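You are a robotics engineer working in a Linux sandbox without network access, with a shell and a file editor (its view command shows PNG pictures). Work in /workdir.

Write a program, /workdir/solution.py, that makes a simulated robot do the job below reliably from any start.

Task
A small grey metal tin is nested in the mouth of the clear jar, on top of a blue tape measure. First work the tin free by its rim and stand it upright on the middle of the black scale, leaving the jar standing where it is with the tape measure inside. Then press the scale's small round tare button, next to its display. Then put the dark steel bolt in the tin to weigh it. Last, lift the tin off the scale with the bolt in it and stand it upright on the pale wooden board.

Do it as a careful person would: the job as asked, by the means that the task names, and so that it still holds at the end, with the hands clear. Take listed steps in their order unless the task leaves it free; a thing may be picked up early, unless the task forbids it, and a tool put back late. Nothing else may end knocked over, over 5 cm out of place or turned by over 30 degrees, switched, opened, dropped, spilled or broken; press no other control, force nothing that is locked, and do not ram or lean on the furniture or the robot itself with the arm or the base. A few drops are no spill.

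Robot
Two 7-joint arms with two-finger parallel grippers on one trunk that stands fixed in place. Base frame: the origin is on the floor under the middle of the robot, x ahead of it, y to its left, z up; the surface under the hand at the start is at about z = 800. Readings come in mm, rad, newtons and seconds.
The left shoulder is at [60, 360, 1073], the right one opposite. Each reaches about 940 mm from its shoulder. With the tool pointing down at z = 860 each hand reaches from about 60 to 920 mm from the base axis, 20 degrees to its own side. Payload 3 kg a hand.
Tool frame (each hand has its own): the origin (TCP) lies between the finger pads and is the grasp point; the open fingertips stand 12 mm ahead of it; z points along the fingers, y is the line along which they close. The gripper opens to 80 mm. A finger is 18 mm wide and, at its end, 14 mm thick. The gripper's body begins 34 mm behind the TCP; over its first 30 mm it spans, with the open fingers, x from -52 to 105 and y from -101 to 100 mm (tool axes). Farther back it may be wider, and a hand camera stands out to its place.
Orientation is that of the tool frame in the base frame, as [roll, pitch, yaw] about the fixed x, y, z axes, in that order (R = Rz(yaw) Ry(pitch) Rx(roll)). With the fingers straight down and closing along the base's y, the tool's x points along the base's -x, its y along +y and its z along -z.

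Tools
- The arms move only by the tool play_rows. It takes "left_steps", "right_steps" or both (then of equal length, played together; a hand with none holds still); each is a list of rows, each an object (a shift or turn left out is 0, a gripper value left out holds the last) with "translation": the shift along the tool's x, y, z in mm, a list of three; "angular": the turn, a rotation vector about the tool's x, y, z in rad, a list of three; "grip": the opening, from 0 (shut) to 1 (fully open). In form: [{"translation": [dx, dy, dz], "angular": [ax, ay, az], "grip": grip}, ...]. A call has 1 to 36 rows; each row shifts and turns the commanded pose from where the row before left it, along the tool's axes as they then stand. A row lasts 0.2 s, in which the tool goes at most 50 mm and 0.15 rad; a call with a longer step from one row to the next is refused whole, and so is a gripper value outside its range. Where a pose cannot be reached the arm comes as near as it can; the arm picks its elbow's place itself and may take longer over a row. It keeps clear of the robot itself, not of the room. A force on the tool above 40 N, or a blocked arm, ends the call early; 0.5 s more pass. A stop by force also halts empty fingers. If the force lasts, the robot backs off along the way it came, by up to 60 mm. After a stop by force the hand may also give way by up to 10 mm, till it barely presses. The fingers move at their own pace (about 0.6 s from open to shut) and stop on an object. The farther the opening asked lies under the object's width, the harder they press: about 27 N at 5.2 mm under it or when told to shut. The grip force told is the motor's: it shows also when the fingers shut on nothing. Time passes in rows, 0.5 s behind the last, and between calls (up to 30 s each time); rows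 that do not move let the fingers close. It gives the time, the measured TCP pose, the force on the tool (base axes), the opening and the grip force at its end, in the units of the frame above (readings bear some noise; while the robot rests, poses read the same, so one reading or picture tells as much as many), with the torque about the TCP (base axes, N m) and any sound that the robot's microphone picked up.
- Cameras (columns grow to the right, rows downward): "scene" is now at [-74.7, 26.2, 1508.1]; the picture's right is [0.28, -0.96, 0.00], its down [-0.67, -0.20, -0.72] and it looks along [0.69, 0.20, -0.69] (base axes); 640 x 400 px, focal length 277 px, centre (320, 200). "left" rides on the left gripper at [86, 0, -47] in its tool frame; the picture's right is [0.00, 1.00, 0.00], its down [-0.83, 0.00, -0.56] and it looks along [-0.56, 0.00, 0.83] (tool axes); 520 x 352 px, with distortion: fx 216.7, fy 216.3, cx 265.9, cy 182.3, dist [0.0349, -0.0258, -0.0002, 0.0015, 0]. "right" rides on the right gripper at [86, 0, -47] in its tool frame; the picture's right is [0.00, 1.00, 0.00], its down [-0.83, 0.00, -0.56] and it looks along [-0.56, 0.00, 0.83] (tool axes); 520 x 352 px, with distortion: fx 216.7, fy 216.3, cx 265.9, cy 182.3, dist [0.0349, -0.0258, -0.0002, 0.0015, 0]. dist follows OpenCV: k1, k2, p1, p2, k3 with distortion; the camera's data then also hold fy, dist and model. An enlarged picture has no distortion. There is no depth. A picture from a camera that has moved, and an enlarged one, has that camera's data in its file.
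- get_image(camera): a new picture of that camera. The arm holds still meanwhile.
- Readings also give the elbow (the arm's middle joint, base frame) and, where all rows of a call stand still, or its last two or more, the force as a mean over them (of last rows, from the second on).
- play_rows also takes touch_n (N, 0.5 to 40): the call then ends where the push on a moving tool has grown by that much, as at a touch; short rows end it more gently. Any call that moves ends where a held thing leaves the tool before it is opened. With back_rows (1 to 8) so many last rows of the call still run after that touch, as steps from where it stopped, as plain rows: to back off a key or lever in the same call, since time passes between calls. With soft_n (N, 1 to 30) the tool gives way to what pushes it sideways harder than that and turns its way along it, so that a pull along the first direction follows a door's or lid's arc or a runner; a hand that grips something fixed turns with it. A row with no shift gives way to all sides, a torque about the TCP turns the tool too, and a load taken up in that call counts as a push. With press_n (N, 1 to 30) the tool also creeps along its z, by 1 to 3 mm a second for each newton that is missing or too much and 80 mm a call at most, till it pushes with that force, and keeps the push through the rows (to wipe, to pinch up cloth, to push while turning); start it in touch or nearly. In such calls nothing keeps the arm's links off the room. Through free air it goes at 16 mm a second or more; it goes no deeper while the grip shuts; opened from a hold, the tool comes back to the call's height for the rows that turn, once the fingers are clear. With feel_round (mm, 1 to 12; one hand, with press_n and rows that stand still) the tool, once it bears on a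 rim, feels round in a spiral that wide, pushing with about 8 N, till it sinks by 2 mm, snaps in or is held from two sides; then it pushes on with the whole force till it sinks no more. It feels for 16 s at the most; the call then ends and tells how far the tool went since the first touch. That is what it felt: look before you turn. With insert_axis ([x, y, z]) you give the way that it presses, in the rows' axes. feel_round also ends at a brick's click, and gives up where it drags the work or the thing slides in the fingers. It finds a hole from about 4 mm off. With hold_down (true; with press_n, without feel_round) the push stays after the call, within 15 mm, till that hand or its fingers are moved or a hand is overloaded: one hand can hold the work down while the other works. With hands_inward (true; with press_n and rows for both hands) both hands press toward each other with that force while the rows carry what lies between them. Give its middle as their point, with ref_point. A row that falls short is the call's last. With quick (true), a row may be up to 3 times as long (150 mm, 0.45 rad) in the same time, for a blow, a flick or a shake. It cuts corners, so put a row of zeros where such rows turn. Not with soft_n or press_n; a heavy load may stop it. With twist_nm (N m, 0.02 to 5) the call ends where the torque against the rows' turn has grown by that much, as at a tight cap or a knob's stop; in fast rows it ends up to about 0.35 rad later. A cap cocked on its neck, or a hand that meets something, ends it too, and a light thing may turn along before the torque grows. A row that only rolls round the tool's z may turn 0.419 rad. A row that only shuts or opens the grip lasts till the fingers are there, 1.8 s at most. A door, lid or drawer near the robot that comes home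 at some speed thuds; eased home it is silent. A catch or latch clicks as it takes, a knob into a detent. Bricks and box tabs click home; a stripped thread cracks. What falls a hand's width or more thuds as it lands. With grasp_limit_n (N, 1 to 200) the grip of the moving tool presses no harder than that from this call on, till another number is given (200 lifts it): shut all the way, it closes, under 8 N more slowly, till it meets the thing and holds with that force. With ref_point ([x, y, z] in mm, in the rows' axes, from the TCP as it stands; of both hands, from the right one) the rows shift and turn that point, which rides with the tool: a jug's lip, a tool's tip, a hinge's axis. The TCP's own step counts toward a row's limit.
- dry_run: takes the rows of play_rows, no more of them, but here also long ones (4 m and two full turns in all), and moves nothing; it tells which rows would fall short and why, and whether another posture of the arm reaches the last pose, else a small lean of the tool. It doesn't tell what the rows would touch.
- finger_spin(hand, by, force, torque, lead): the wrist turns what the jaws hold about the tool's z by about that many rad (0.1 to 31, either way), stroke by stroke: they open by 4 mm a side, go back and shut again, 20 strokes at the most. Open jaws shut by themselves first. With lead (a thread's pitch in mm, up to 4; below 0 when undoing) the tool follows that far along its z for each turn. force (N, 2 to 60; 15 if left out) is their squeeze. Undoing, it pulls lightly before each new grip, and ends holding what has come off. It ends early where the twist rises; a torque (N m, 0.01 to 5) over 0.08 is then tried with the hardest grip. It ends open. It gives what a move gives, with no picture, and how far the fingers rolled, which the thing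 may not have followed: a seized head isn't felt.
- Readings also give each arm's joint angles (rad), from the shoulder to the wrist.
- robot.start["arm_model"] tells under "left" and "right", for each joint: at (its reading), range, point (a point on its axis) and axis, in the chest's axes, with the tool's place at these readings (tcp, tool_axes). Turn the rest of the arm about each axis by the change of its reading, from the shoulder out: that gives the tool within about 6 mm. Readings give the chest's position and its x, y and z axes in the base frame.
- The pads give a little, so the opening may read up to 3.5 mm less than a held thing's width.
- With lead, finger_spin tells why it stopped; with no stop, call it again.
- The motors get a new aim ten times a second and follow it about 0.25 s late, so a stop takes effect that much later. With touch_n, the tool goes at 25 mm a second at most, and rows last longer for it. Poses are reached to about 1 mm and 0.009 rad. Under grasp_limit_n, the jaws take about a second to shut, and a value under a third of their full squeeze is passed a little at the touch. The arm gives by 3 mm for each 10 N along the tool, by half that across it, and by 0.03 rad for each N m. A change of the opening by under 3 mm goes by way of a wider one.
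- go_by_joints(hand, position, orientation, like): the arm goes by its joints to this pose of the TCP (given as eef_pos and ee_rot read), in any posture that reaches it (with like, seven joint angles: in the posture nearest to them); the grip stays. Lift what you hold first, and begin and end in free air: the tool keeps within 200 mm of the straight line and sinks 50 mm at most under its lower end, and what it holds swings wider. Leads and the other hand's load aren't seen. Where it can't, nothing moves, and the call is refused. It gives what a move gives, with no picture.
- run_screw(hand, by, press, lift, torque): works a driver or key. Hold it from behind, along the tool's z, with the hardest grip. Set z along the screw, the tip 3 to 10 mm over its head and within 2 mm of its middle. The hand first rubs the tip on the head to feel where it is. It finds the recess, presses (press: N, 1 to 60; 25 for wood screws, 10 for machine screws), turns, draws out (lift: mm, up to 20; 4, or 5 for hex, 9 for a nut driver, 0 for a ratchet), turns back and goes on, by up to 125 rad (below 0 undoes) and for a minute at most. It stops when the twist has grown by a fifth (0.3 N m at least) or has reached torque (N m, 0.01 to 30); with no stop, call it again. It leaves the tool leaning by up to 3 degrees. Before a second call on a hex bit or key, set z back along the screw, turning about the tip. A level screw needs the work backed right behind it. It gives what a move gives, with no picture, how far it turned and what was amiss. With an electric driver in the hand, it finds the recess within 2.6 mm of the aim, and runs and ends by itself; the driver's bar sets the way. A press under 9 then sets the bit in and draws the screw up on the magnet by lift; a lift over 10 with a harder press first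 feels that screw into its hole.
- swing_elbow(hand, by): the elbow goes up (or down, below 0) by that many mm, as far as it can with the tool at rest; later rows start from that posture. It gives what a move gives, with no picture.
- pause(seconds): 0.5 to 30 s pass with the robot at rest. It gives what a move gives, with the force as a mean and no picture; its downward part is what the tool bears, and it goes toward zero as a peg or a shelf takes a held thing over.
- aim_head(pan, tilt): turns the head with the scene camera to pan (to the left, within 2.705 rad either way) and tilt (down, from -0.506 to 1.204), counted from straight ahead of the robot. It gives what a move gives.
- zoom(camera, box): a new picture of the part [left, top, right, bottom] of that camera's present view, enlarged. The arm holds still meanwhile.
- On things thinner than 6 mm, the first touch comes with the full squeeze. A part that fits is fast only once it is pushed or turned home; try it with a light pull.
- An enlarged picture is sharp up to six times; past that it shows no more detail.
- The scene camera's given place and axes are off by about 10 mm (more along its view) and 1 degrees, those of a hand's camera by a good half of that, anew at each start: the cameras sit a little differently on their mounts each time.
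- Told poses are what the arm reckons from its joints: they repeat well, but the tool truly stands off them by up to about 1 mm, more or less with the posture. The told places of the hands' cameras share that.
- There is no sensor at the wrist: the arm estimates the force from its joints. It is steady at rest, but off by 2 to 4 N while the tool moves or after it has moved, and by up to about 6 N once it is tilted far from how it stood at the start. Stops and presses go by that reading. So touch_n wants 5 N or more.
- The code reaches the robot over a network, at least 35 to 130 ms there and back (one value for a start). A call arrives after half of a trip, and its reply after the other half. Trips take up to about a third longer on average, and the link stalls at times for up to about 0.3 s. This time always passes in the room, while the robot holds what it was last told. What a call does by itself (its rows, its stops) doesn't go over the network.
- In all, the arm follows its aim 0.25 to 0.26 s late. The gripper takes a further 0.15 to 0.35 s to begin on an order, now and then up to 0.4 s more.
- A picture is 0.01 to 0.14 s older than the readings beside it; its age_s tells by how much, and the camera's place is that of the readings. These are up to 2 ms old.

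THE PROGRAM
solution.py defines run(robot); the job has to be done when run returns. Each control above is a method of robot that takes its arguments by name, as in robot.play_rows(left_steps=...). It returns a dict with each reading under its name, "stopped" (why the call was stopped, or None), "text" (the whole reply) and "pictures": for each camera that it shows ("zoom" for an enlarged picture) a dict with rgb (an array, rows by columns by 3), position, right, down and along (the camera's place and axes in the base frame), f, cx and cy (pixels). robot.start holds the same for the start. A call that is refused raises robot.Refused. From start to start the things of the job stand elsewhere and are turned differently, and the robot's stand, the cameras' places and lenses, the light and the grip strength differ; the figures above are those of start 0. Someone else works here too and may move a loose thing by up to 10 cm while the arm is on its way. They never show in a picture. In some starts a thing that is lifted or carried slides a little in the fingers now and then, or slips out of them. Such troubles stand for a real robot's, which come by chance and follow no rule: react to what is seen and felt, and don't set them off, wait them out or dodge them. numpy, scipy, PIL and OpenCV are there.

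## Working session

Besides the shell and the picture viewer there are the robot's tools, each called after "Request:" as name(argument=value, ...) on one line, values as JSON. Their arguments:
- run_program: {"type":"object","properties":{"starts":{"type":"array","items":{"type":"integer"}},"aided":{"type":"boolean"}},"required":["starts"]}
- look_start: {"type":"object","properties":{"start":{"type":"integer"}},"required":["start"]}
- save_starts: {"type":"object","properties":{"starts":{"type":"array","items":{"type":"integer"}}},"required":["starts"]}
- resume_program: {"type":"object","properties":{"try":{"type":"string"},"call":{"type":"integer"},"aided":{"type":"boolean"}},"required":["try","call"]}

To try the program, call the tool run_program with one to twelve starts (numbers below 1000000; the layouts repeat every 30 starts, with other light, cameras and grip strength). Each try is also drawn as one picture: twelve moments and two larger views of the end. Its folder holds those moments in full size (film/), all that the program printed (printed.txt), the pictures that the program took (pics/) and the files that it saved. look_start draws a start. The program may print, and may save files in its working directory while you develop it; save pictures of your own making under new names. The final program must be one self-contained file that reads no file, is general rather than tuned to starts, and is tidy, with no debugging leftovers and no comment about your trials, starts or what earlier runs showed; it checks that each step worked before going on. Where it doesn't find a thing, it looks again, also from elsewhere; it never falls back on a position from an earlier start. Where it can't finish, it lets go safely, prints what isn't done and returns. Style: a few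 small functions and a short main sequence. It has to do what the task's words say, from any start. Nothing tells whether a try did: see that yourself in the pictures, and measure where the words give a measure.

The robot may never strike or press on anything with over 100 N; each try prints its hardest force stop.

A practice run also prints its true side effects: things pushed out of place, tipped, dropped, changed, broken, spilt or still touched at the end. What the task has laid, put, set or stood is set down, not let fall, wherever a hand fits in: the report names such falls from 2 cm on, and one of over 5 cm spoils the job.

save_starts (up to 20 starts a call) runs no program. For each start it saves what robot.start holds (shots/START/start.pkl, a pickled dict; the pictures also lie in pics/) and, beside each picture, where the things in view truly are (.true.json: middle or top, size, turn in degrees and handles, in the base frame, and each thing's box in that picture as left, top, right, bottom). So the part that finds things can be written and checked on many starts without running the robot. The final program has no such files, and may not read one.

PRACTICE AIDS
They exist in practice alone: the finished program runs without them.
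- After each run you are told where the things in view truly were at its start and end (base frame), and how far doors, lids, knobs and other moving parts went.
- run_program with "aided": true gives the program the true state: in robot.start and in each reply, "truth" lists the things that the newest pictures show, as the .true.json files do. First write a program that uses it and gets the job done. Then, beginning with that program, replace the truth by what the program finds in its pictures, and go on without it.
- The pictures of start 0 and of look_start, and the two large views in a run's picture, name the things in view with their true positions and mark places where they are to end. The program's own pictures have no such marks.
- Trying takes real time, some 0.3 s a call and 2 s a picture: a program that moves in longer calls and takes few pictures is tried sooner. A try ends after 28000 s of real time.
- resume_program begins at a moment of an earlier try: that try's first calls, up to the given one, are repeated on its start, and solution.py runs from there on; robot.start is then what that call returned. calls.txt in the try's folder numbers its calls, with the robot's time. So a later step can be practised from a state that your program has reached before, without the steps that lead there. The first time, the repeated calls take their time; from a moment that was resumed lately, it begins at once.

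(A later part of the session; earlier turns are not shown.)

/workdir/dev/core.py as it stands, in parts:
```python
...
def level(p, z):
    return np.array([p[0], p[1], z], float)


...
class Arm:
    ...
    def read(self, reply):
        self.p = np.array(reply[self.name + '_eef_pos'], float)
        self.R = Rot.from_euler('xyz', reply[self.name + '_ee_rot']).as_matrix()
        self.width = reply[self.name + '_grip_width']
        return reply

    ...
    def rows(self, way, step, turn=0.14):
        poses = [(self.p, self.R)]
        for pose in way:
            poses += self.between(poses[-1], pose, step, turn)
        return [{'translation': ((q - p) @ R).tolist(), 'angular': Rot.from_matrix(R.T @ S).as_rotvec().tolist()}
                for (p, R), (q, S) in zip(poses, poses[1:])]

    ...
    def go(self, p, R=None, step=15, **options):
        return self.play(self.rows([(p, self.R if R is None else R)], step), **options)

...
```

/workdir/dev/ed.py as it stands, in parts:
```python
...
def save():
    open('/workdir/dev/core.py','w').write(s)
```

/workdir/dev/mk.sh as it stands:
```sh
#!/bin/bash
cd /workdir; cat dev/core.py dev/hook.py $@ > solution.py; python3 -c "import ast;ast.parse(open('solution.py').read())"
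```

Request:
run_program(starts=[255114,319790,147441,555497,314376,490780,928209,429659,16467,107945])

```text
start 255114: the program ran to its end; ended at 212 s after 115 calls; force stops 0; side effects: none; picture: runs/022_start255114/film.png
truly, at the start (base frame, mm): small tin middle [759.0, -76.0, 906.0], turned -90.0 degrees; kitchen scale pan top [618.0, 210.0, 818.0], turned -90.0 degrees; kitchen scale tare button middle [514.0, 155.0, 819.0], slid to -0.0 (shut 0.0, open 2.0); bolt middle [863.0, 178.0, 806.0], turned 5.0 degrees; cage base board middle [548.0, -39.0, 807.0], turned -87.0 degrees; bottle cap middle [839.0, -281.0, 995.0], turned -70.0 degrees; kitchen scale middle [600.0, 210.0, 809.0], turned -90.0 degrees; water bottle middle [839.0, -281.0, 899.0], turned -70.0 degrees; brush jar middle [760.0, -80.0, 860.0], turned -90.0 degrees
truly, at the end (base frame, mm): small tin middle [551.0, -40.0, 850.0], turned -77.0 degrees; kitchen scale pan top [618.0, 210.0, 818.0], turned -90.0 degrees; kitchen scale tare button middle [514.0, 155.0, 819.0], slid to -0.0 (shut 0.0, open 2.0); bolt middle [539.0, -29.0, 825.0], turned -48.0 degrees; cage base board middle [548.0, -39.0, 807.0], turned -87.0 degrees; kitchen scale middle [600.0, 210.0, 809.0], turned -90.0 degrees; bottle cap middle [839.0, -281.0, 995.0], turned -70.0 degrees
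truly, parts that move: kitchen scale tare button slides from 0 (shut) to 2 (open) mm: -0 at the start, -0 to 1.6 on the way, -0 at the end; long-nose pliers handle turns from 0 (shut) to 30 (open) degrees: 0 at the start, 0 to 0 on the way, -0 at the end; row of wire ends turns from 0 (shut) to 100 (open) degrees: -0 at the start, -0 to -0 on the way, -0 at the end; row of wire ends turns from 0 (shut) to 100 (open) degrees: -0 at the start, -0 to -0 on the way, -0 at the end; row of wire tips turns from 0 (shut) to 120 (open) degrees: -0 at the start, -0 to -0 on the way, -0 at the end; row of wire tips turns from 0 (shut) to 120 (open) degrees: -0 at the start, -0 to -0 on the way, -0 at the end; row of wire ends turns from 0 (shut) to 100 (open) degrees: 0 at the start, 0 to 0 on the way, 0 at the end; row of wire tips turns from 0 (shut) to 120 (open) degrees: -0 at the start, -0 to -0 on the way, -0 at the end
Done.

start 319790: the program ran to its end; ended at 210 s after 113 calls; force stops 0; side effects: none; picture: runs/022_start319790/film.png
truly, at the start (base frame, mm): small tin middle [759.0, -176.0, 906.0], turned -90.0 degrees; kitchen scale pan top [618.0, 110.0, 818.0], turned -90.0 degrees; kitchen scale tare button middle [514.0, 55.0, 819.0], slid to -0.0 (shut 0.0, open 2.0); bolt middle [805.0, 88.0, 806.0], turned -166.0 degrees; cage base board middle [564.0, -194.0, 807.0], turned 83.0 degrees; bottle cap middle [839.0, -381.0, 995.0], turned -70.0 degrees; brush jar middle [760.0, -180.0, 860.0], turned -90.0 degrees; tape measure middle [760.0, -180.0, 837.0], turned -90.0 degrees
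truly, at the end (base frame, mm): small tin middle [568.0, -197.0, 850.0], turned -88.0 degrees; kitchen scale pan top [618.0, 110.0, 818.0], turned -90.0 degrees; kitchen scale tare button middle [514.0, 55.0, 819.0], slid to -0.0 (shut 0.0, open 2.0); bolt middle [561.0, -196.0, 825.0], turned -63.0 degrees; cage base board middle [564.0, -194.0, 807.0], turned 83.0 degrees; bottle cap middle [839.0, -381.0, 995.0], turned -70.0 degrees; water bottle middle [839.0, -381.0, 899.0], turned -70.0 degrees
truly, parts that move: kitchen scale tare button slides from 0 (shut) to 2 (open) mm: -0 at the start, -0 to 1.5 on the way, -0 at the end; row of wire tips turns from 0 (shut) to 120 (open) degrees: -0 at the start, -0 to -0 on the way, -0 at the end; row of wire ends turns from 0 (shut) to 100 (open) degrees: -0 at the start, -0 to -0 on the way, -0 at the end; row of wire tips turns from 0 (shut) to 120 (open) degrees: -0 at the start, -0 to -0 on the way, -0 at the end; row of wire tips turns from 0 (shut) to 120 (open) degrees: -0 at the start, -0 to -0 on the way, -0 at the end; row of wire tips turns from 0 (shut) to 120 (open) degrees: -0 at the start, -0 to -0 on the way, -0 at the end; row of wire ends turns from 0 (shut) to 100 (open) degrees: -0 at the start, -0 to -0 on the way, -0 at the end; row of wire ends turns from 0 (shut) to 100 (open) degrees: -0 at the start, -0 to -0 on the way, -0 at the end
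Done.

start 147441: the program ran to its end; ended at 214 s after 113 calls; force stops 0; side effects: none; picture: runs/022_start147441/film.png
truly, at the start (base frame, mm): small tin middle [809.0, -76.0, 906.0], turned -90.0 degrees; kitchen scale pan top [668.0, 210.0, 818.0], turned -90.0 degrees; kitchen scale tare button middle [564.0, 155.0, 819.0], slid to -0.0 (shut 0.0, open 2.0); bolt middle [809.0, 246.0, 806.0], turned 35.0 degrees; cage base board middle [616.0, -110.0, 807.0], turned -58.0 degrees; bottle cap middle [889.0, -281.0, 995.0], turned -70.0 degrees; brush jar middle [810.0, -80.0, 860.0], turned -90.0 degrees; tape measure middle [810.0, -80.0, 837.0], turned -90.0 degrees; water bottle middle [889.0, -281.0, 899.0], turned -70.0 degrees
truly, at the end (base frame, mm): small tin middle [617.0, -111.0, 850.0], turned -92.0 degrees; kitchen scale pan top [668.0, 210.0, 818.0], turned -90.0 degrees; kitchen scale tare button middle [564.0, 155.0, 819.0], slid to -0.0 (shut 0.0, open 2.0); bolt middle [612.0, -114.0, 825.0], turned 123.0 degrees; cage base board middle [616.0, -110.0, 807.0], turned -58.0 degrees; kitchen scale middle [650.0, 210.0, 809.0], turned -90.0 degrees; bottle cap middle [889.0, -281.0, 995.0], turned -70.0 degrees
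truly, parts that move: kitchen scale tare button slides from 0 (shut) to 2 (open) mm: -0 at the start, -0 to 1.5 on the way, -0 at the end; long-nose pliers handle turns from 0 (shut) to 30 (open) degrees: 0 at the start, 0 to 0 on the way, 0 at the end; row of wire tips turns from 0 (shut) to 120 (open) degrees: -0 at the start, -0 to -0 on the way, -0 at the end; row of wire ends turns from 0 (shut) to 100 (open) degrees: 0 at the start, 0 to 0 on the way, 0 at the end; row of wire tips turns from 0 (shut) to 120 (open) degrees: -0 at the start, -0 to -0 on the way, -0 at the end; row of wire ends turns from 0 (shut) to 100 (open) degrees: -0 at the start, -0 to -0 on the way, -0 at the end; row of wire tips turns from 0 (shut) to 120 (open) degrees: -0 at the start, -0 to -0 on the way, -0 at the end
Done.

start 555497: the program ran to its end; ended at 209 s after 115 calls; force stops 0; side effects: none; picture: runs/022_start555497/film.png
truly, at the start (base frame, mm): small tin middle [809.0, -126.0, 906.0], turned -90.0 degrees; kitchen scale pan top [668.0, 160.0, 818.0], turned -90.0 degrees; kitchen scale tare button middle [564.0, 105.0, 819.0], slid to -0.0 (shut 0.0, open 2.0); bolt middle [862.0, 200.0, 806.0], turned 31.0 degrees; cage base board middle [620.0, -185.0, 807.0], turned -117.0 degrees; kitchen scale middle [650.0, 160.0, 809.0], turned -90.0 degrees
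truly, at the end (base frame, mm): small tin middle [623.0, -186.0, 850.0], turned -94.0 degrees; kitchen scale pan top [668.0, 160.0, 818.0], turned -90.0 degrees; kitchen scale tare button middle [564.0, 105.0, 819.0], slid to -0.0 (shut 0.0, open 2.0); bolt middle [630.0, -183.0, 825.0], turned 114.0 degrees; cage base board middle [620.0, -185.0, 807.0], turned -117.0 degrees; bottle cap middle [889.0, -331.0, 995.0], turned -70.0 degrees; kitchen scale middle [650.0, 160.0, 809.0], turned -90.0 degrees
truly, parts that move: kitchen scale tare button slides from 0 (shut) to 2 (open) mm: -0 at the start, -0 to 1.6 on the way, -0 at the end; row of wire ends turns from 0 (shut) to 100 (open) degrees: -0 at the start, -0 to -0 on the way, -0 at the end; row of wire tips turns from 0 (shut) to 120 (open) degrees: -0 at the start, -0 to -0 on the way, -0 at the end; long-nose pliers handle turns from 0 (shut) to 30 (open) degrees: 0 at the start, 0 to 0 on the way, 0 at the end; row of wire tips turns from 0 (shut) to 120 (open) degrees: -0 at the start, -0 to -0 on the way, -0 at the end; row of wire tips turns from 0 (shut) to 120 (open) degrees: -0 at the start, -0 to -0 on the way, -0 at the end
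Done.

start 314376: the program ran to its end; ended at 191 s after 102 calls; force stops 0; side effects: none; picture: runs/022_start314376/film.png
truly, at the start (base frame, mm): small tin middle [809.0, -76.0, 906.0], turned -90.0 degrees; kitchen scale pan top [668.0, 210.0, 818.0], turned -90.0 degrees; kitchen scale tare button middle [564.0, 155.0, 819.0], slid to -0.0 (shut 0.0, open 2.0); bolt middle [849.0, 73.0, 806.0], turned 34.0 degrees; cage base board middle [623.0, -177.0, 807.0], turned 59.0 degrees; kitchen scale middle [650.0, 210.0, 809.0], turned -90.0 degrees; bottle cap middle [889.0, -281.0, 995.0], turned -70.0 degrees; brush jar middle [810.0, -80.0, 860.0], turned -90.0 degrees; tape measure middle [810.0, -80.0, 837.0], turned -90.0 degrees; water bottle middle [889.0, -281.0, 899.0], turned -70.0 degrees
truly, at the end (base frame, mm): small tin middle [623.0, -180.0, 850.0], turned -96.0 degrees; kitchen scale pan top [668.0, 210.0, 818.0], turned -90.0 degrees; kitchen scale tare button middle [564.0, 155.0, 819.0], slid to -0.0 (shut 0.0, open 2.0); bolt middle [621.0, -187.0, 825.0], turned 117.0 degrees; cage base board middle [623.0, -177.0, 807.0], turned 59.0 degrees; kitchen scale middle [650.0, 210.0, 809.0], turned -90.0 degrees; bottle cap middle [889.0, -281.0, 995.0], turned -70.0 degrees
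truly, parts that move: kitchen scale tare button slides from 0 (shut) to 2 (open) mm: -0 at the start, -0 to 1.5 on the way, -0 at the end; long-nose pliers handle turns from 0 (shut) to 30 (open) degrees: 0 at the start, 0 to 0 on the way, 0 at the end; row of wire tips turns from 0 (shut) to 120 (open) degrees: -0 at the start, -0 to -0 on the way, -0 at the end; row of wire tips turns from 0 (shut) to 120 (open) degrees: -0 at the start, -0 to -0 on the way, -0 at the end; row of wire ends turns from 0 (shut) to 100 (open) degrees: 0 at the start, 0 to 0 on the way, 0 at the end; row of wire tips turns from 0 (shut) to 120 (open) degrees: -0 at the start, -0 to -0 on the way, -0 at the end; row of wire ends turns from 0 (shut) to 100 (open) degrees: 0 at the start, 0 to 0 on the way, 0 at the end; row of wire tips turns from 0 (shut) to 120 (open) degrees: -0 at the start, -0 to -0 on the way, -0 at the end
Done.

start 490780: the program ran to its end; ended at 209 s after 114 calls; force stops 0; side effects: none; picture: runs/022_start490780/film.png
truly, at the start (base frame, mm): small tin middle [809.0, -126.0, 906.0], turned -90.0 degrees; kitchen scale pan top [668.0, 160.0, 818.0], turned -90.0 degrees; kitchen scale tare button middle [564.0, 105.0, 819.0], slid to -0.0 (shut 0.0, open 2.0); bolt middle [851.0, 80.0, 806.0], turned 5.0 degrees; cage base board middle [625.0, -253.0, 807.0], turned 122.0 degrees; bottle cap middle [889.0, -331.0, 995.0], turned -70.0 degrees; kitchen scale middle [650.0, 160.0, 809.0], turned -90.0 degrees; brush jar middle [810.0, -130.0, 860.0], turned -90.0 degrees; tape measure middle [810.0, -130.0, 837.0], turned -90.0 degrees
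truly, at the end (base frame, mm): small tin middle [626.0, -255.0, 850.0], turned -98.0 degrees; kitchen scale pan top [668.0, 160.0, 818.0], turned -90.0 degrees; kitchen scale tare button middle [564.0, 105.0, 819.0], slid to -0.0 (shut 0.0, open 2.0); bolt middle [623.0, -257.0, 825.0], turned 111.0 degrees; cage base board middle [625.0, -253.0, 807.0], turned 122.0 degrees; bottle cap middle [889.0, -331.0, 995.0], turned -70.0 degrees; kitchen scale middle [650.0, 160.0, 809.0], turned -90.0 degrees
truly, parts that move: kitchen scale tare button slides from 0 (shut) to 2 (open) mm: -0 at the start, -0 to 1.5 on the way, -0 at the end; row of wire tips turns from 0 (shut) to 120 (open) degrees: -0 at the start, -0 to -0 on the way, -0 at the end; long-nose pliers handle turns from 0 (shut) to 30 (open) degrees: 0 at the start, 0 to 0 on the way, 0 at the end; row of wire ends turns from 0 (shut) to 100 (open) degrees: 0 at the start, 0 to 0 on the way, 0 at the end; row of wire tips turns from 0 (shut) to 120 (open) degrees: -0 at the start, -0 to -0 on the way, -0 at the end; row of wire tips turns from 0 (shut) to 120 (open) degrees: -0 at the start, -0 to -0 on the way, -0 at the end; row of wire tips turns from 0 (shut) to 120 (open) degrees: -0 at the start, -0 to -0 on the way, -0 at the end
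Done.

start 928209: the program ran to its end; ended at 209 s after 113 calls; force stops 0; side effects: none; picture: runs/022_start928209/film.png
truly, at the start (base frame, mm): small tin middle [809.0, -126.0, 906.0], turned -90.0 degrees; kitchen scale pan top [668.0, 160.0, 818.0], turned -90.0 degrees; kitchen scale tare button middle [564.0, 105.0, 819.0], slid to -0.0 (shut 0.0, open 2.0); bolt middle [899.0, 105.0, 806.0], turned 0.0 degrees; cage base board middle [667.0, -219.0, 807.0], turned -89.0 degrees; bottle cap middle [889.0, -331.0, 995.0], turned -70.0 degrees
truly, at the end (base frame, mm): small tin middle [666.0, -224.0, 850.0], turned -100.0 degrees; kitchen scale pan top [668.0, 160.0, 818.0], turned -90.0 degrees; kitchen scale tare button middle [564.0, 105.0, 819.0], slid to -0.0 (shut 0.0, open 2.0); bolt middle [660.0, -226.0, 825.0], turned 119.0 degrees; cage base board middle [667.0, -219.0, 807.0], turned -89.0 degrees; bottle cap middle [889.0, -331.0, 995.0], turned -70.0 degrees; kitchen scale middle [650.0, 160.0, 809.0], turned -90.0 degrees
truly, parts that move: kitchen scale tare button slides from 0 (shut) to 2 (open) mm: -0 at the start, -0 to 1.6 on the way, -0 at the end; row of wire tips turns from 0 (shut) to 120 (open) degrees: -0 at the start, -0 to -0 on the way, -0 at the end; long-nose pliers handle turns from 0 (shut) to 30 (open) degrees: 0 at the start, 0 to 0 on the way, 0 at the end; row of wire tips turns from 0 (shut) to 120 (open) degrees: -0 at the start, -0 to -0 on the way, -0 at the end; row of wire tips turns from 0 (shut) to 120 (open) degrees: -0 at the start, -0 to -0 on the way, -0 at the end; row of wire tips turns from 0 (shut) to 120 (open) degrees: -0 at the start, -0 to -0 on the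 way, -0 at the end
Done.

start 429659: the program ran to its end; ended at 69 s after 43 calls; force stops 1, the hardest at 40 N; side effects: none; picture: runs/022_start429659/film.png
truly, at the start (base frame, mm): small tin middle [810.0, -126.0, 906.0], turned -90.0 degrees; kitchen scale pan top [668.0, 160.0, 818.0], turned -90.0 degrees; kitchen scale tare button middle [564.0, 105.0, 819.0], slid to -0.0 (shut 0.0, open 2.0); bolt middle [796.0, 90.0, 806.0], turned -138.0 degrees; cage base board middle [626.0, -158.0, 807.0], turned -82.0 degrees; bottle cap middle [889.0, -331.0, 995.0], turned -70.0 degrees; water bottle middle [889.0, -331.0, 899.0], turned -70.0 degrees; brush jar middle [810.0, -130.0, 860.0], turned -90.0 degrees
truly, at the end (base frame, mm): small tin middle [810.0, -126.0, 906.0], turned -90.0 degrees; kitchen scale pan top [668.0, 160.0, 818.0], turned -90.0 degrees; kitchen scale tare button middle [564.0, 105.0, 819.0], slid to -0.0 (shut 0.0, open 2.0); bolt middle [797.0, 90.0, 806.0], turned -113.0 degrees; cage base board middle [626.0, -158.0, 807.0], turned -82.0 degrees; bottle cap middle [889.0, -331.0, 995.0], turned -70.0 degrees; kitchen scale middle [650.0, 160.0, 809.0], turned -90.0 degrees
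truly, parts that move: kitchen scale tare button slides from 0 (shut) to 2 (open) mm: -0 at the start, -0 to -0 on the way, -0 at the end; row of wire ends turns from 0 (shut) to 100 (open) degrees: -0 at the start, -0 to -0 on the way, -0 at the end; row of wire tips turns from 0 (shut) to 120 (open) degrees: -0 at the start, -0 to -0 on the way, -0 at the end; long-nose pliers handle turns from 0 (shut) to 30 (open) degrees: 0 at the start, 0 to 0 on the way, 0 at the end; row of wire ends turns from 0 (shut) to 100 (open) degrees: 0 at the start, 0 to 0 on the way, 0 at the end; row of wire tips turns from 0 (shut) to 120 (open) degrees: -0 at the start, -0 to -0 on the way, -0 at the end; row of wire tips turns from 0 (shut) to 120 (open) degrees: -0 at the start, -0 to -0 on the way, -0 at the end
Not done: picking up the bolt, standing the tin on the scale, taring the scale, weighing the bolt in the tin, standing the tin on the board (the left hand ran into something).

start 16467: the program ran to its end; ended at 212 s after 113 calls; force stops 0; side effects: none; picture: runs/022_start16467/film.png
truly, at the start (base frame, mm): small tin middle [809.0, -126.0, 906.0], turned -90.0 degrees; kitchen scale pan top [668.0, 160.0, 818.0], turned -90.0 degrees; kitchen scale tare button middle [564.0, 105.0, 819.0], slid to -0.0 (shut 0.0, open 2.0); bolt middle [818.0, 16.0, 806.0], turned -13.0 degrees; cage base board middle [615.0, -317.0, 807.0], turned 4.0 degrees; kitchen scale middle [650.0, 160.0, 809.0], turned -90.0 degrees
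truly, at the end (base frame, mm): small tin middle [618.0, -320.0, 850.0], turned -108.0 degrees; kitchen scale pan top [668.0, 160.0, 818.0], turned -90.0 degrees; kitchen scale tare button middle [564.0, 105.0, 819.0], slid to -0.0 (shut 0.0, open 2.0); bolt middle [611.0, -320.0, 825.0], turned 105.0 degrees; cage base board middle [615.0, -317.0, 807.0], turned 4.0 degrees; bottle cap middle [889.0, -331.0, 995.0], turned -70.0 degrees; kitchen scale middle [650.0, 160.0, 809.0], turned -90.0 degrees
truly, parts that move: kitchen scale tare button slides from 0 (shut) to 2 (open) mm: -0 at the start, -0 to 1.5 on the way, -0 at the end; row of wire ends turns from 0 (shut) to 100 (open) degrees: -0 at the start, -0 to -0 on the way, -0 at the end; row of wire tips turns from 0 (shut) to 120 (open) degrees: -0 at the start, -0 to -0 on the way, -0 at the end; long-nose pliers handle turns from 0 (shut) to 30 (open) degrees: 0 at the start, 0 to 0 on the way, 0 at the end; row of wire ends turns from 0 (shut) to 100 (open) degrees: 0 at the start, 0 to 0 on the way, 0 at the end; row of wire tips turns from 0 (shut) to 120 (open) degrees: -0 at the start, -0 to -0 on the way, -0 at the end; row of wire tips turns from 0 (shut) to 120 (open) degrees: -0 at the start, -0 to -0 on the way, -0 at the end
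Done.

start 107945: the program ran to its end; ended at 196 s after 103 calls; force stops 0; side effects: none; picture: runs/022_start107945/film.png
truly, at the start (base frame, mm): small tin middle [809.0, -126.0, 906.0], turned -90.0 degrees; kitchen scale pan top [668.0, 160.0, 818.0], turned -90.0 degrees; kitchen scale tare button middle [564.0, 105.0, 819.0], slid to -0.0 (shut 0.0, open 2.0); bolt middle [890.0, 100.0, 806.0], turned -92.0 degrees; cage base board middle [624.0, -284.0, 807.0], turned 179.0 degrees; kitchen scale middle [650.0, 160.0, 809.0], turned -90.0 degrees
truly, at the end (base frame, mm): small tin middle [627.0, -285.0, 850.0], turned -100.0 degrees; kitchen scale pan top [668.0, 160.0, 818.0], turned -90.0 degrees; kitchen scale tare button middle [564.0, 105.0, 819.0], slid to -0.0 (shut 0.0, open 2.0); bolt middle [623.0, -289.0, 825.0], turned -76.0 degrees; cage base board middle [624.0, -284.0, 807.0], turned 179.0 degrees; bottle cap middle [889.0, -331.0, 995.0], turned -70.0 degrees; kitchen scale middle [650.0, 160.0, 809.0], turned -90.0 degrees
truly, parts that move: kitchen scale tare button slides from 0 (shut) to 2 (open) mm: -0 at the start, -0 to 1 on the way, -0 at the end; row of wire tips turns from 0 (shut) to 120 (open) degrees: -0 at the start, -0 to -0 on the way, -0 at the end; long-nose pliers handle turns from 0 (shut) to 30 (open) degrees: 0 at the start, 0 to 0 on the way, 0 at the end; row of wire tips turns from 0 (shut) to 120 (open) degrees: -0 at the start, -0 to -0 on the way, -0 at the end; row of wire tips turns from 0 (shut) to 120 (open) degrees: -0 at the start, -0 to -0 on the way, -0 at the end; row of wire tips turns from 0 (shut) to 120 (open) degrees: -0 at the start, -0 to -0 on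 the way, -0 at the end
Done.
```

```bash
cd /workdir; ls runs/021_start63002 runs/021_start63002/pics; cat runs/021_start63002/calls.txt | cut -c1-140 | sed -n 40,105p
```

```text
runs/021_start63002:
calls.txt
film
film.png
pics
printed.txt
solution.py

runs/021_start63002/pics:
000_left.json
000_left.png
000_right.json
000_right.png
000_scene.json
000_scene.png
002_zoom.json
002_zoom.png
003_zoom.json
003_zoom.png
006_zoom.json
006_zoom.png
008_zoom.json
008_zoom.png
011_zoom.json
011_zoom.png
013_zoom.json
013_zoom.png
015_zoom.json
015_zoom.png
018_zoom.json
018_zoom.png
020_zoom.json
020_zoom.png
023_zoom.json
023_zoom.png
025_zoom.json
025_zoom.png
028_zoom.json
028_zoom.png
031_zoom.json
031_zoom.png
045_zoom.json
045_zoom.png
047_zoom.json
047_zoom.png
051_zoom.json
051_zoom.png
061_zoom.json
061_zoom.png
068_zoom.json
068_zoom.png
070_zoom.json
070_zoom.png
074_zoom.json
074_zoom.png
081_zoom.json
081_zoom.png
086_zoom.json
086_zoom.png
097_zoom.json
097_zoom.png
101_zoom.json
101_zoom.png
104_zoom.json
104_zoom.png
107_zoom.json
107_zoom.png
116_zoom.json
116_zoom.png
122_zoom.json
122_zoom.png
124_zoom.json
124_zoom.png
40 70.5 s play_rows
41 70.6 s zoom
42 70.8 s dry_run
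43 71.8 s play_rows
44 76.7 s play_rows
45 77.9 s play_rows
46 79.5 s play_rows
47 79.6 s dry_run
48 84.5 s play_rows
49 84.6 s zoom
50 90.0 s play_rows
51 91.3 s play_rows
52 92.7 s play_rows
53 95.3 s play_rows
54 95.4 s zoom
55 97.4 s play_rows
56 97.5 s zoom
57 97.8 s dry_run
58 100.8 s play_rows
59 100.9 s zoom
60 102.9 s play_rows
61 105.9 s play_rows
62 107.9 s play_rows
63 110.0 s pause
64 113.4 s play_rows
65 113.5 s zoom
66 119.7 s play_rows
67 120.8 s pause
68 125.0 s play_rows
69 125.1 s zoom
70 126.6 s play_rows
71 134.4 s play_rows
72 137.3 s play_rows
73 138.8 s play_rows
74 140.0 s play_rows
75 142.4 s play_rows
76 147.7 s play_rows
77 147.8 s zoom
78 153.1 s play_rows
79 158.4 s play_rows
80 158.5 s zoom
81 161.9 s play_rows
82 162.0 s zoom
83 162.2 s dry_run
84 164.4 s play_rows
85 164.5 s zoom
86 164.7 s dry_run
87 165.7 s play_rows
88 170.3 s play_rows
89 171.6 s play_rows
90 173.2 s play_rows
91 173.3 s dry_run
92 178.0 s play_rows
93 178.1 s zoom
94 183.3 s play_rows
95 184.3 s play_rows
96 185.7 s play_rows
97 188.3 s play_rows
98 188.4 s zoom
99 190.4 s play_rows
100 190.5 s zoom
101 196.0 s play_rows
102 197.3 s play_rows
```

View /workdir/runs/022_start429659/film.png

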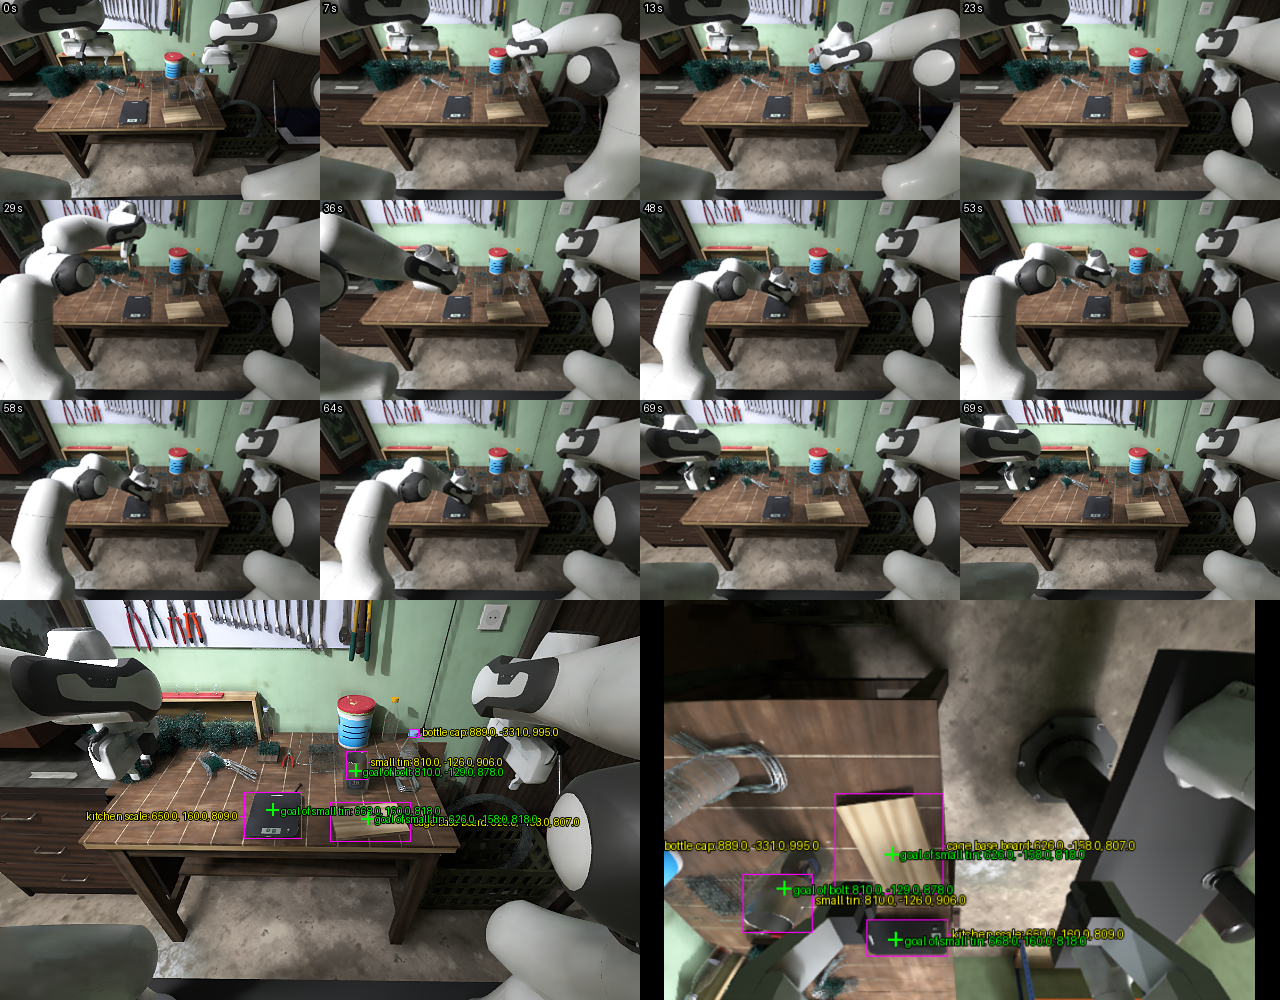

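```bash
cd /workdir && cat runs/022_start429659/calls.txt | cut -c1-200 | sed -n 18,45p; ls runs/022_start429659/pics | grep png; ls runs/022_start107945/pics | grep png | tr '\n' ' '; cat runs/022_start107945/calls.txt | sed -n 55,70p
```

```text
18 29.3 s play_rows
19 29.3 s zoom
20 33.9 s play_rows
21 34.0 s zoom
22 36.0 s play_rows
23 36.1 s zoom
24 37.3 s dry_run
25 40.2 s play_rows
26 40.2 s zoom
27 40.5 s dry_run
28 41.8 s play_rows
29 43.6 s play_rows
30 47.8 s play_rows
31 48.5 s play_rows
32 50.1 s play_rows
33 51.2 s play_rows
34 53.4 s play_rows
35 53.5 s dry_run
36 55.2 s play_rows
37 55.3 s zoom
38 55.6 s dry_run
39 56.7 s play_rows
40 58.5 s play_rows
41 62.3 s play_rows
42 63.6 s play_rows
43 69.4 s play_rows
000_left.png
000_right.png
000_scene.png
002_zoom.png
003_zoom.png
006_zoom.png
008_zoom.png
011_zoom.png
013_zoom.png
015_zoom.png
018_zoom.png
020_zoom.png
023_zoom.png
025_zoom.png
028_zoom.png
031_zoom.png
045_zoom.png
000_left.png 000_right.png 000_scene.png 002_zoom.png 003_zoom.png 006_zoom.png 008_zoom.png 011_zoom.png 013_zoom.png 015_zoom.png 019_zoom.png 021_zoom.png 024_zoom.png 026_zoom.png 029_zoom.png 032_zoom.png 046_zoom.png 048_zoom.png 052_zoom.png 062_zoom.png 069_zoom.png 071_zoom.png 075_zoom.png 082_zoom.png 088_zoom.png 099_zoom.png 103_zoom.png 106_zoom.png 109_zoom.png 118_zoom.png 125_zoom.png 127_zoom.png 55 95.8 s play_rows
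56 95.9 s zoom
57 96.2 s dry_run
58 99.3 s play_rows
59 99.4 s zoom
60 101.4 s play_rows
61 104.2 s play_rows
62 106.2 s play_rows
63 108.3 s pause
64 111.7 s play_rows
65 111.8 s zoom
66 118.0 s play_rows
67 119.1 s pause
68 123.3 s play_rows
69 123.4 s zoom
70 124.8 s play_rows
```

```bash
cd /workdir && dev/mk.sh && python3 -c "
from PIL import Image
ims=[Image.open(f'runs/022_start429659/pics/{n}_zoom.png') for n in ('031','045')]+[Image.open(f'runs/022_start107945/pics/{n}_zoom.png') for n in ('075','082')]
w,h=ims[0].size
m=Image.new('RGB',(2*w,2*h))
for k,i in enumerate(ims): m.paste(i.resize((w,h)),((k%2)*w,(k//2)*h))
m.save('viz/m.png'); print(m.size)
"
```

```text
(1040, 706)
```

Request:
run_program(starts=[429659])

```text
start 429659: the program ran to its end; ended at 204 s after 113 calls; force stops 0; side effects: none; picture: runs/023_start429659/film.png
truly, at the start (base frame, mm): small tin middle [810.0, -126.0, 906.0], turned -90.0 degrees; kitchen scale pan top [668.0, 160.0, 818.0], turned -90.0 degrees; kitchen scale tare button middle [564.0, 105.0, 819.0], slid to -0.0 (shut 0.0, open 2.0); bolt middle [796.0, 90.0, 806.0], turned -138.0 degrees; cage base board middle [626.0, -158.0, 807.0], turned -82.0 degrees; bottle cap middle [889.0, -331.0, 995.0], turned -70.0 degrees; water bottle middle [889.0, -331.0, 899.0], turned -70.0 degrees; brush jar middle [810.0, -130.0, 860.0], turned -90.0 degrees
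truly, at the end (base frame, mm): small tin middle [627.0, -160.0, 850.0], turned -96.0 degrees; kitchen scale pan top [668.0, 160.0, 818.0], turned -90.0 degrees; kitchen scale tare button middle [564.0, 105.0, 819.0], slid to -0.0 (shut 0.0, open 2.0); bolt middle [623.0, -166.0, 825.0], turned -54.0 degrees; cage base board middle [626.0, -158.0, 807.0], turned -82.0 degrees; bottle cap middle [889.0, -331.0, 995.0], turned -70.0 degrees; kitchen scale middle [650.0, 160.0, 809.0], turned -90.0 degrees
truly, parts that move: kitchen scale tare button slides from 0 (shut) to 2 (open) mm: -0 at the start, -0 to 1.5 on the way, -0 at the end; row of wire tips turns from 0 (shut) to 120 (open) degrees: -0 at the start, -0 to -0 on the way, -0 at the end; long-nose pliers handle turns from 0 (shut) to 30 (open) degrees: 0 at the start, 0 to 0 on the way, 0 at the end; row of wire ends turns from 0 (shut) to 100 (open) degrees: 0 at the start, 0 to 0 on the way, 0 at the end; row of wire tips turns from 0 (shut) to 120 (open) degrees: -0 at the start, -0 to -0 on the way, -0 at the end; row of wire ends turns from 0 (shut) to 100 (open) degrees: -0 at the start, -0 to -0 on the way, -0 at the end; row of wire tips turns from 0 (shut) to 120 (open) degrees: -0 at the start, -0 to -0 on the way, -0 at the end
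Done.
time 203.5 calls 113 views 32
```

View /workdir/viz/m.png

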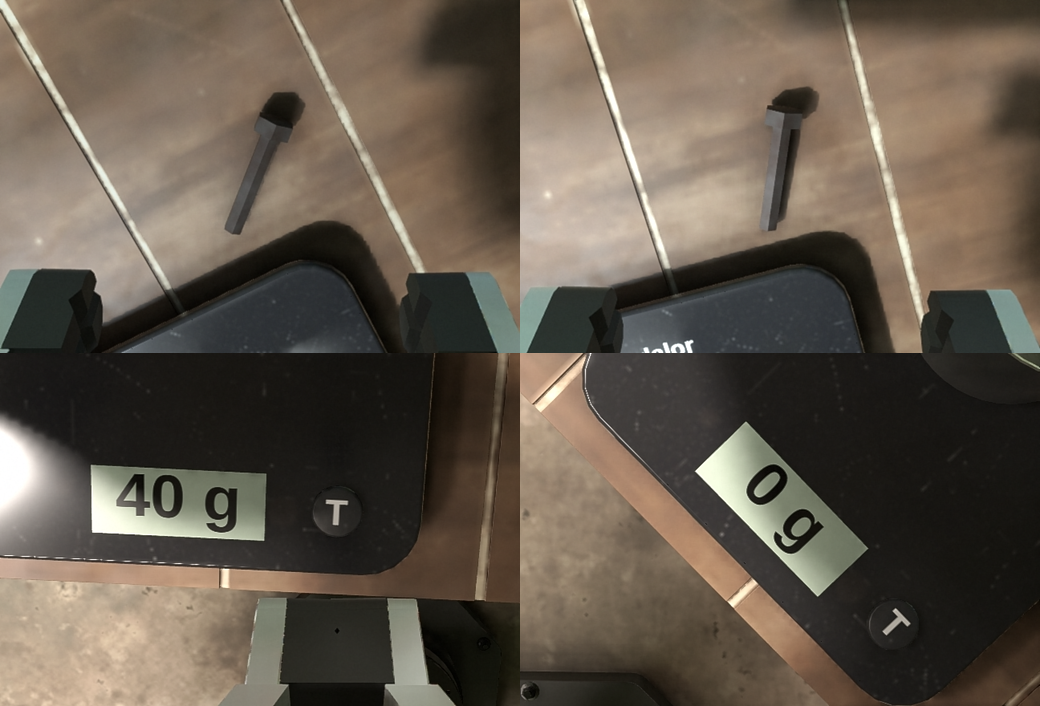

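```bash
cd /workdir && grep -n "" runs/023_start429659/log.txt | sed -n '/> fetch_bolt/,/> tin_to_scale/p' | cut -c1-200; cat > solution.py <<'EOF'
def run(robot):
    print(robot.start['text'])
    print(robot.start.get('stopped'))
EOF
```

```text
34:  23   36.6   > fetch_bolt  <itertools.chain object at 0x7f575220e320>
35:  23   36.6     = find_bolt  View#12 -> Spot([797.2  89.  805. ], 312.0, 0.84) [0.5s]
36:  24   36.6     = choose left 'the bolt' [194] 40  -> ([798.9  88.1 813.6], R(h -28, lean 25)) [0.0s]
37:  24   36.6     = plan_bolt  Spot([797.2  89.  805. ], 312.0, 0.84) -> ([798.9  88.1 813.6], R(h -28, lean 25)) [0.0s]
38:  25   40.6     . l 9  [799.1  88.8 923.5] R(h -28, lean 25) w 60.1 F [-0. -2. -0.] 
39:  26   40.6     = find_bolt  View#14 -> Spot([794.8  90.8 805. ], 312.0, 0.84) [0.2s]
40:  26   40.6     > pinch_bolt  Spot([794.8  90.8 805. ], 312.0, 0.84)
41:  27   40.6       = choose left 'the bolt' [194] 40  -> ([796.6  90.  813.6], R(h -24, lean 25)) [0.0s]
42:  27   40.6       = plan_bolt  Spot([794.8  90.8 805. ], 312.0, 0.84) -> ([796.6  90.  813.6], R(h -24, lean 25)) [0.0s]
43:  28   42.2       . l 1  [799.1  88.8 923.6] R(h -28, lean 25) w 56.0 F [ 0. -2. -0.] 
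44:  29   44.1       . l 6  [796.7  90.3 838.5] R(h -24, lean 25) w 56.0 F [-1. -0. -0.] 
45:  30   48.2       . l 19 {'touch_n': 5} [796.6  91.1 815. ] R(h -24, lean 25) w 56.0 F [ 0. -1.  2.] STOP row 18 (left hand): touch; the commanded pose now lies on the row's line, as far along as t
46:  30   48.2       = feel left [796.6  90.  808.6] 5 814.6 -> True [0.0s]
47:  31   48.9       . l 1  [796.8  90.3 817.2] R(h -24, lean 25) w 56.0 F [0. 0. 0.] 
48:  32   50.5       . l 1  [796.6  89.4 817.2] R(h -24, lean 25) w 6.4 F [0. 1. 0.] 
49:  33   51.7       . l 1  [796.6  89.4 817.2] R(h -24, lean 25) w 28.4 F [-0.  0. -0.] 
50:  34   53.8       . l 8  [795.7  90.3 923.5] R(h -24, lean 25) w 28.4 F [-2. -2. -0.] 
51:  34   53.8     < pinch_bolt  -> False 
52:  35   53.8     = choose left 'the bolt' [194] 40  -> ([790.8  91.7 813.6], R(h -16, lean 25)) [0.0s]
53:  35   53.8     = plan_bolt  Spot([795.7  90.3 805. ], -23.9, 0.00) -> ([790.8  91.7 813.6], R(h -16, lean 25)) [0.0s]
54:  36   55.7     . l 4  [791.   91.9 923.8] R(h -16, lean 25) w 60.3 F [ 0. -1. -1.] 
55:  37   55.7     = find_bolt  View#15 -> Spot([795.1  89.7 805. ], 338.0, 0.84) [0.2s]
56:  37   55.7     > pinch_bolt  Spot([795.1  89.7 805. ], 338.0, 0.84)
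57:  38   55.7       = choose left 'the bolt' [190] 40  -> ([790.3  91.3 813.6], R(h -18, lean 25)) [0.0s]
58:  38   55.7       = plan_bolt  Spot([795.1  89.7 805. ], 338.0, 0.84) -> ([790.3  91.3 813.6], R(h -18, lean 25)) [0.0s]
59:  39   57.1       . l 1  [790.9  91.9 923.7] R(h -16, lean 25) w 34.4 F [-0. -1. -0.] 
60:  40   58.9       . l 6  [790.3  91.9 838.9] R(h -18, lean 25) w 34.4 F [-0. -1.  0.] 
61:  41   63.1       . l 19 {'touch_n': 5} [789.7  92.1 815.1] R(h -18, lean 25) w 34.4 F [ 1. -2.  1.] STOP row 18 (left hand): touch; the commanded pose now lies on the row's line, as far along as t
62:  41   63.1       = feel left [790.3  91.3 808.6] 5 814.6 -> True [0.0s]
63:  42   63.9       . l 1  [789.9  90.9 817.2] R(h -18, lean 25) w 34.4 F [-0. -2.  1.] 
64:  43   65.2       . l 1  [789.9  90.9 817.3] R(h -18, lean 25) w 6.4 F [-0. -2.  1.] 
65:  43   65.2     < pinch_bolt  -> True 
66:  43   65.2   > carry_bolt  [650.7 394.  850. ] 15
67:  45   70.9     . l 20  [651.2 394.5 850.4] R(h 73, lean 15) w 6.4 F [ 0. -1. -1.] 
68:  45   70.9 > tin_to_scale 
```

Request:
resume_program(try="022_start429659", call=42)

```text
start 429659: the program ran to its end; ended at 64 s after 0 calls; force stops 1, the hardest at 40 N; side effects: none; picture: runs/024_start429659/film.png
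truly, at the start (base frame, mm): small tin middle [810.0, -126.0, 906.0], turned -90.0 degrees; kitchen scale pan top [668.0, 160.0, 818.0], turned -90.0 degrees; kitchen scale tare button middle [564.0, 105.0, 819.0], slid to -0.0 (shut 0.0, open 2.0); bolt middle [796.0, 90.0, 806.0], turned -138.0 degrees; cage base board middle [626.0, -158.0, 807.0], turned -82.0 degrees; bottle cap middle [889.0, -331.0, 995.0], turned -70.0 degrees; water bottle middle [889.0, -331.0, 899.0], turned -70.0 degrees; brush jar middle [810.0, -130.0, 860.0], turned -90.0 degrees
truly, at the end (base frame, mm): small tin middle [810.0, -126.0, 906.0], turned -90.0 degrees; kitchen scale pan top [668.0, 160.0, 818.0], turned -90.0 degrees; kitchen scale tare button middle [564.0, 105.0, 819.0], slid to -0.0 (shut 0.0, open 2.0); bolt middle [797.0, 90.0, 806.0], turned -113.0 degrees; cage base board middle [626.0, -158.0, 807.0], turned -82.0 degrees; kitchen scale middle [650.0, 160.0, 809.0], turned -90.0 degrees; bent wire middle [971.0, -5.0, 805.0], turned -83.0 degrees; long-nose pliers middle [1014.0, 134.0, 807.0], turned 2.0 degrees; long-nose pliers handle middle [993.0, 157.0, 807.0], turned to 0.0 degrees (shut 0.0, open 30.0); tape measure middle [810.0, -130.0, 837.0], turned -90.0 degrees; brush jar middle [810.0, -130.0, 860.0], turned -90.0 degrees; long mesh panel middle [1007.0, -12.0, 802.0], turned -84.0 degrees; long mesh panel middle [1014.0, -18.0, 804.0], turned -81.0 degrees; wire frame middle [1092.0, 62.0, 801.0], turned -102.0 degrees; spike stand middle [1026.0, 233.0, 867.0], turned -90.0 degrees; mesh square middle [1041.0, 233.0, 848.0], turned -90.0 degrees
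truly, parts that move: kitchen scale tare button slides from 0 (shut) to 2 (open) mm: -0 at the start, -0 to -0 on the way, -0 at the end; long-nose pliers handle turns from 0 (shut) to 30 (open) degrees: 0 at the start, 0 to 0 on the way, 0 at the end
t: 63.6
left_eef_pos: [790.6, 91.9, 815.3]
left_ee_rot: [-3.14, -0.435, -0.246]
left_ft_force: [1.2, -1.8, 1.0]
left_ft_torque: [0.04, 0.04, 0.13]
left_grip_width: 34.3
left_gripper_force: 0.0
left_joint angles: [0.204, 0.915, 0.157, 1.51, -0.456, 0.314, -2.71]
left_elbow: [351.1, 287.1, 1201.0]
right_eef_pos: [480.4, -420.0, 1119.7]
right_ee_rot: [-3.14, 0.002, -1.564]
right_ft_force: [-1.9, -1.2, -0.2]
right_ft_torque: [0.23, -0.34, 0.07]
right_grip_width: 79.9
right_gripper_force: 0.0
right_joint angles: [-0.792, -0.494, 0.567, 2.361, 0.278, 1.218, -1.955]
right_elbow: [29.0, -266.1, 1383.9]
right joints allow a turn about the tool's z of: [4.712, -1.92]
chest position: [0.1, -0.1, 1073.1]
chest axes: [[1.0, 0.0, 0.0], [0.0, 1.0, 0.0002], [0.0, -0.0002, 1.0]]
head pan, tilt: [0.0, 0.723]
stops so far: 1, the hardest at 40 N
None
```

Request:
resume_program(try="022_start429659", call=41)

```text
start 429659: the program ran to its end; ended at 62 s after 0 calls; force stops 1, the hardest at 40 N; side effects: none; picture: runs/025_start429659/film.png
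truly, at the start (base frame, mm): small tin middle [810.0, -126.0, 906.0], turned -90.0 degrees; kitchen scale pan top [668.0, 160.0, 818.0], turned -90.0 degrees; kitchen scale tare button middle [564.0, 105.0, 819.0], slid to -0.0 (shut 0.0, open 2.0); bolt middle [796.0, 90.0, 806.0], turned -138.0 degrees; cage base board middle [626.0, -158.0, 807.0], turned -82.0 degrees; bottle cap middle [889.0, -331.0, 995.0], turned -70.0 degrees; water bottle middle [889.0, -331.0, 899.0], turned -70.0 degrees; brush jar middle [810.0, -130.0, 860.0], turned -90.0 degrees
truly, at the end (base frame, mm): small tin middle [810.0, -126.0, 906.0], turned -90.0 degrees; kitchen scale pan top [668.0, 160.0, 818.0], turned -90.0 degrees; kitchen scale tare button middle [564.0, 105.0, 819.0], slid to -0.0 (shut 0.0, open 2.0); bolt middle [797.0, 90.0, 806.0], turned -113.0 degrees; cage base board middle [626.0, -158.0, 807.0], turned -82.0 degrees; kitchen scale middle [650.0, 160.0, 809.0], turned -90.0 degrees; bent wire middle [971.0, -5.0, 805.0], turned -83.0 degrees; long-nose pliers middle [1014.0, 134.0, 807.0], turned 2.0 degrees; long-nose pliers handle middle [993.0, 157.0, 807.0], turned to 0.0 degrees (shut 0.0, open 30.0); tape measure middle [810.0, -130.0, 837.0], turned -90.0 degrees; brush jar middle [810.0, -130.0, 860.0], turned -90.0 degrees; long mesh panel middle [1007.0, -12.0, 802.0], turned -84.0 degrees; long mesh panel middle [1014.0, -18.0, 804.0], turned -81.0 degrees; wire frame middle [1092.0, 62.0, 801.0], turned -102.0 degrees; spike stand middle [1026.0, 233.0, 867.0], turned -90.0 degrees; mesh square middle [1041.0, 233.0, 848.0], turned -90.0 degrees
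truly, parts that move: kitchen scale tare button slides from 0 (shut) to 2 (open) mm: -0 at the start, -0 to -0 on the way, -0 at the end; long-nose pliers handle turns from 0 (shut) to 30 (open) degrees: 0 at the start, 0 to 0 on the way, 0 at the end
t: 62.3
left_eef_pos: [790.7, 91.9, 815.3]
left_ee_rot: [3.141, -0.435, -0.246]
left_ft_force: [-0.1, -1.4, 1.8]
left_ft_torque: [-0.01, 0.07, 0.06]
left_grip_width: 34.3
left_gripper_force: 0.0
left_joint angles: [0.202, 0.916, 0.157, 1.51, -0.454, 0.314, -2.712]
left_elbow: [351.1, 287.1, 1201.0]
right_eef_pos: [478.7, -419.3, 1120.5]
right_ee_rot: [-3.14, -0.005, -1.574]
right_ft_force: [-0.6, -1.6, -0.4]
right_ft_torque: [0.16, -0.13, 0.05]
right_grip_width: 79.9
right_gripper_force: 0.0
right_joint angles: [-0.794, -0.504, 0.571, 2.365, 0.276, 1.22, -1.944]
right_elbow: [27.0, -263.1, 1382.9]
left joints allow a turn about the tool's z of: [1.222, -5.76]
chest position: [0.1, -0.0, 1073.1]
chest axes: [[1.0, 0.0, 0.0], [0.0, 1.0, 0.0], [0.0, 0.0, 1.0]]
head pan, tilt: [0.0, 0.723]
stops so far: 1, the hardest at 40 N
stopped in row 17 (left hand): the force on the tool passed its limit at 40 N (the readings are from after the stop); the commanded pose is now the measured one
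stopped in row 17 (left hand): the force on the tool passed its limit at 40 N (the readings are from after the stop); the commanded pose is now the measured one
```

```bash
cd /workdir && cat dev/core.py > solution.py && cat >> solution.py <<'EOF'


def run(robot):
    name = 'left'
    arm = Arm.__new__(Arm)
    arm.robot, arm.name, arm.side = robot, name, 1
    arm.read(robot.start)
    top, R = arm.p.copy(), arm.R.copy()
    rng = np.random.default_rng(0)
    for step in (0.8, 1.6, 2.4, 4.0):
        out = []
        for k in range(14):
            start = level(top, 824 + rng.uniform(0, 4))
            arm.go(start, R)
            r = arm.read(robot.play_rows(left_steps=arm.rows([(level(top, 808.6), R)], step)[:36], touch_n=5))
            s = r['stopped'] or ''
            out.append(('LIMIT' + s.split('limit at')[1][:6] if 'limit' in s else 't' if s else 'none') + f"@{arm.p[2]:.1f}/{r['left_ft_force'][2]:.0f}")
        print(step, ' '.join(out))
    arm.go(top, R)
EOF
```

```text
(no output)
```

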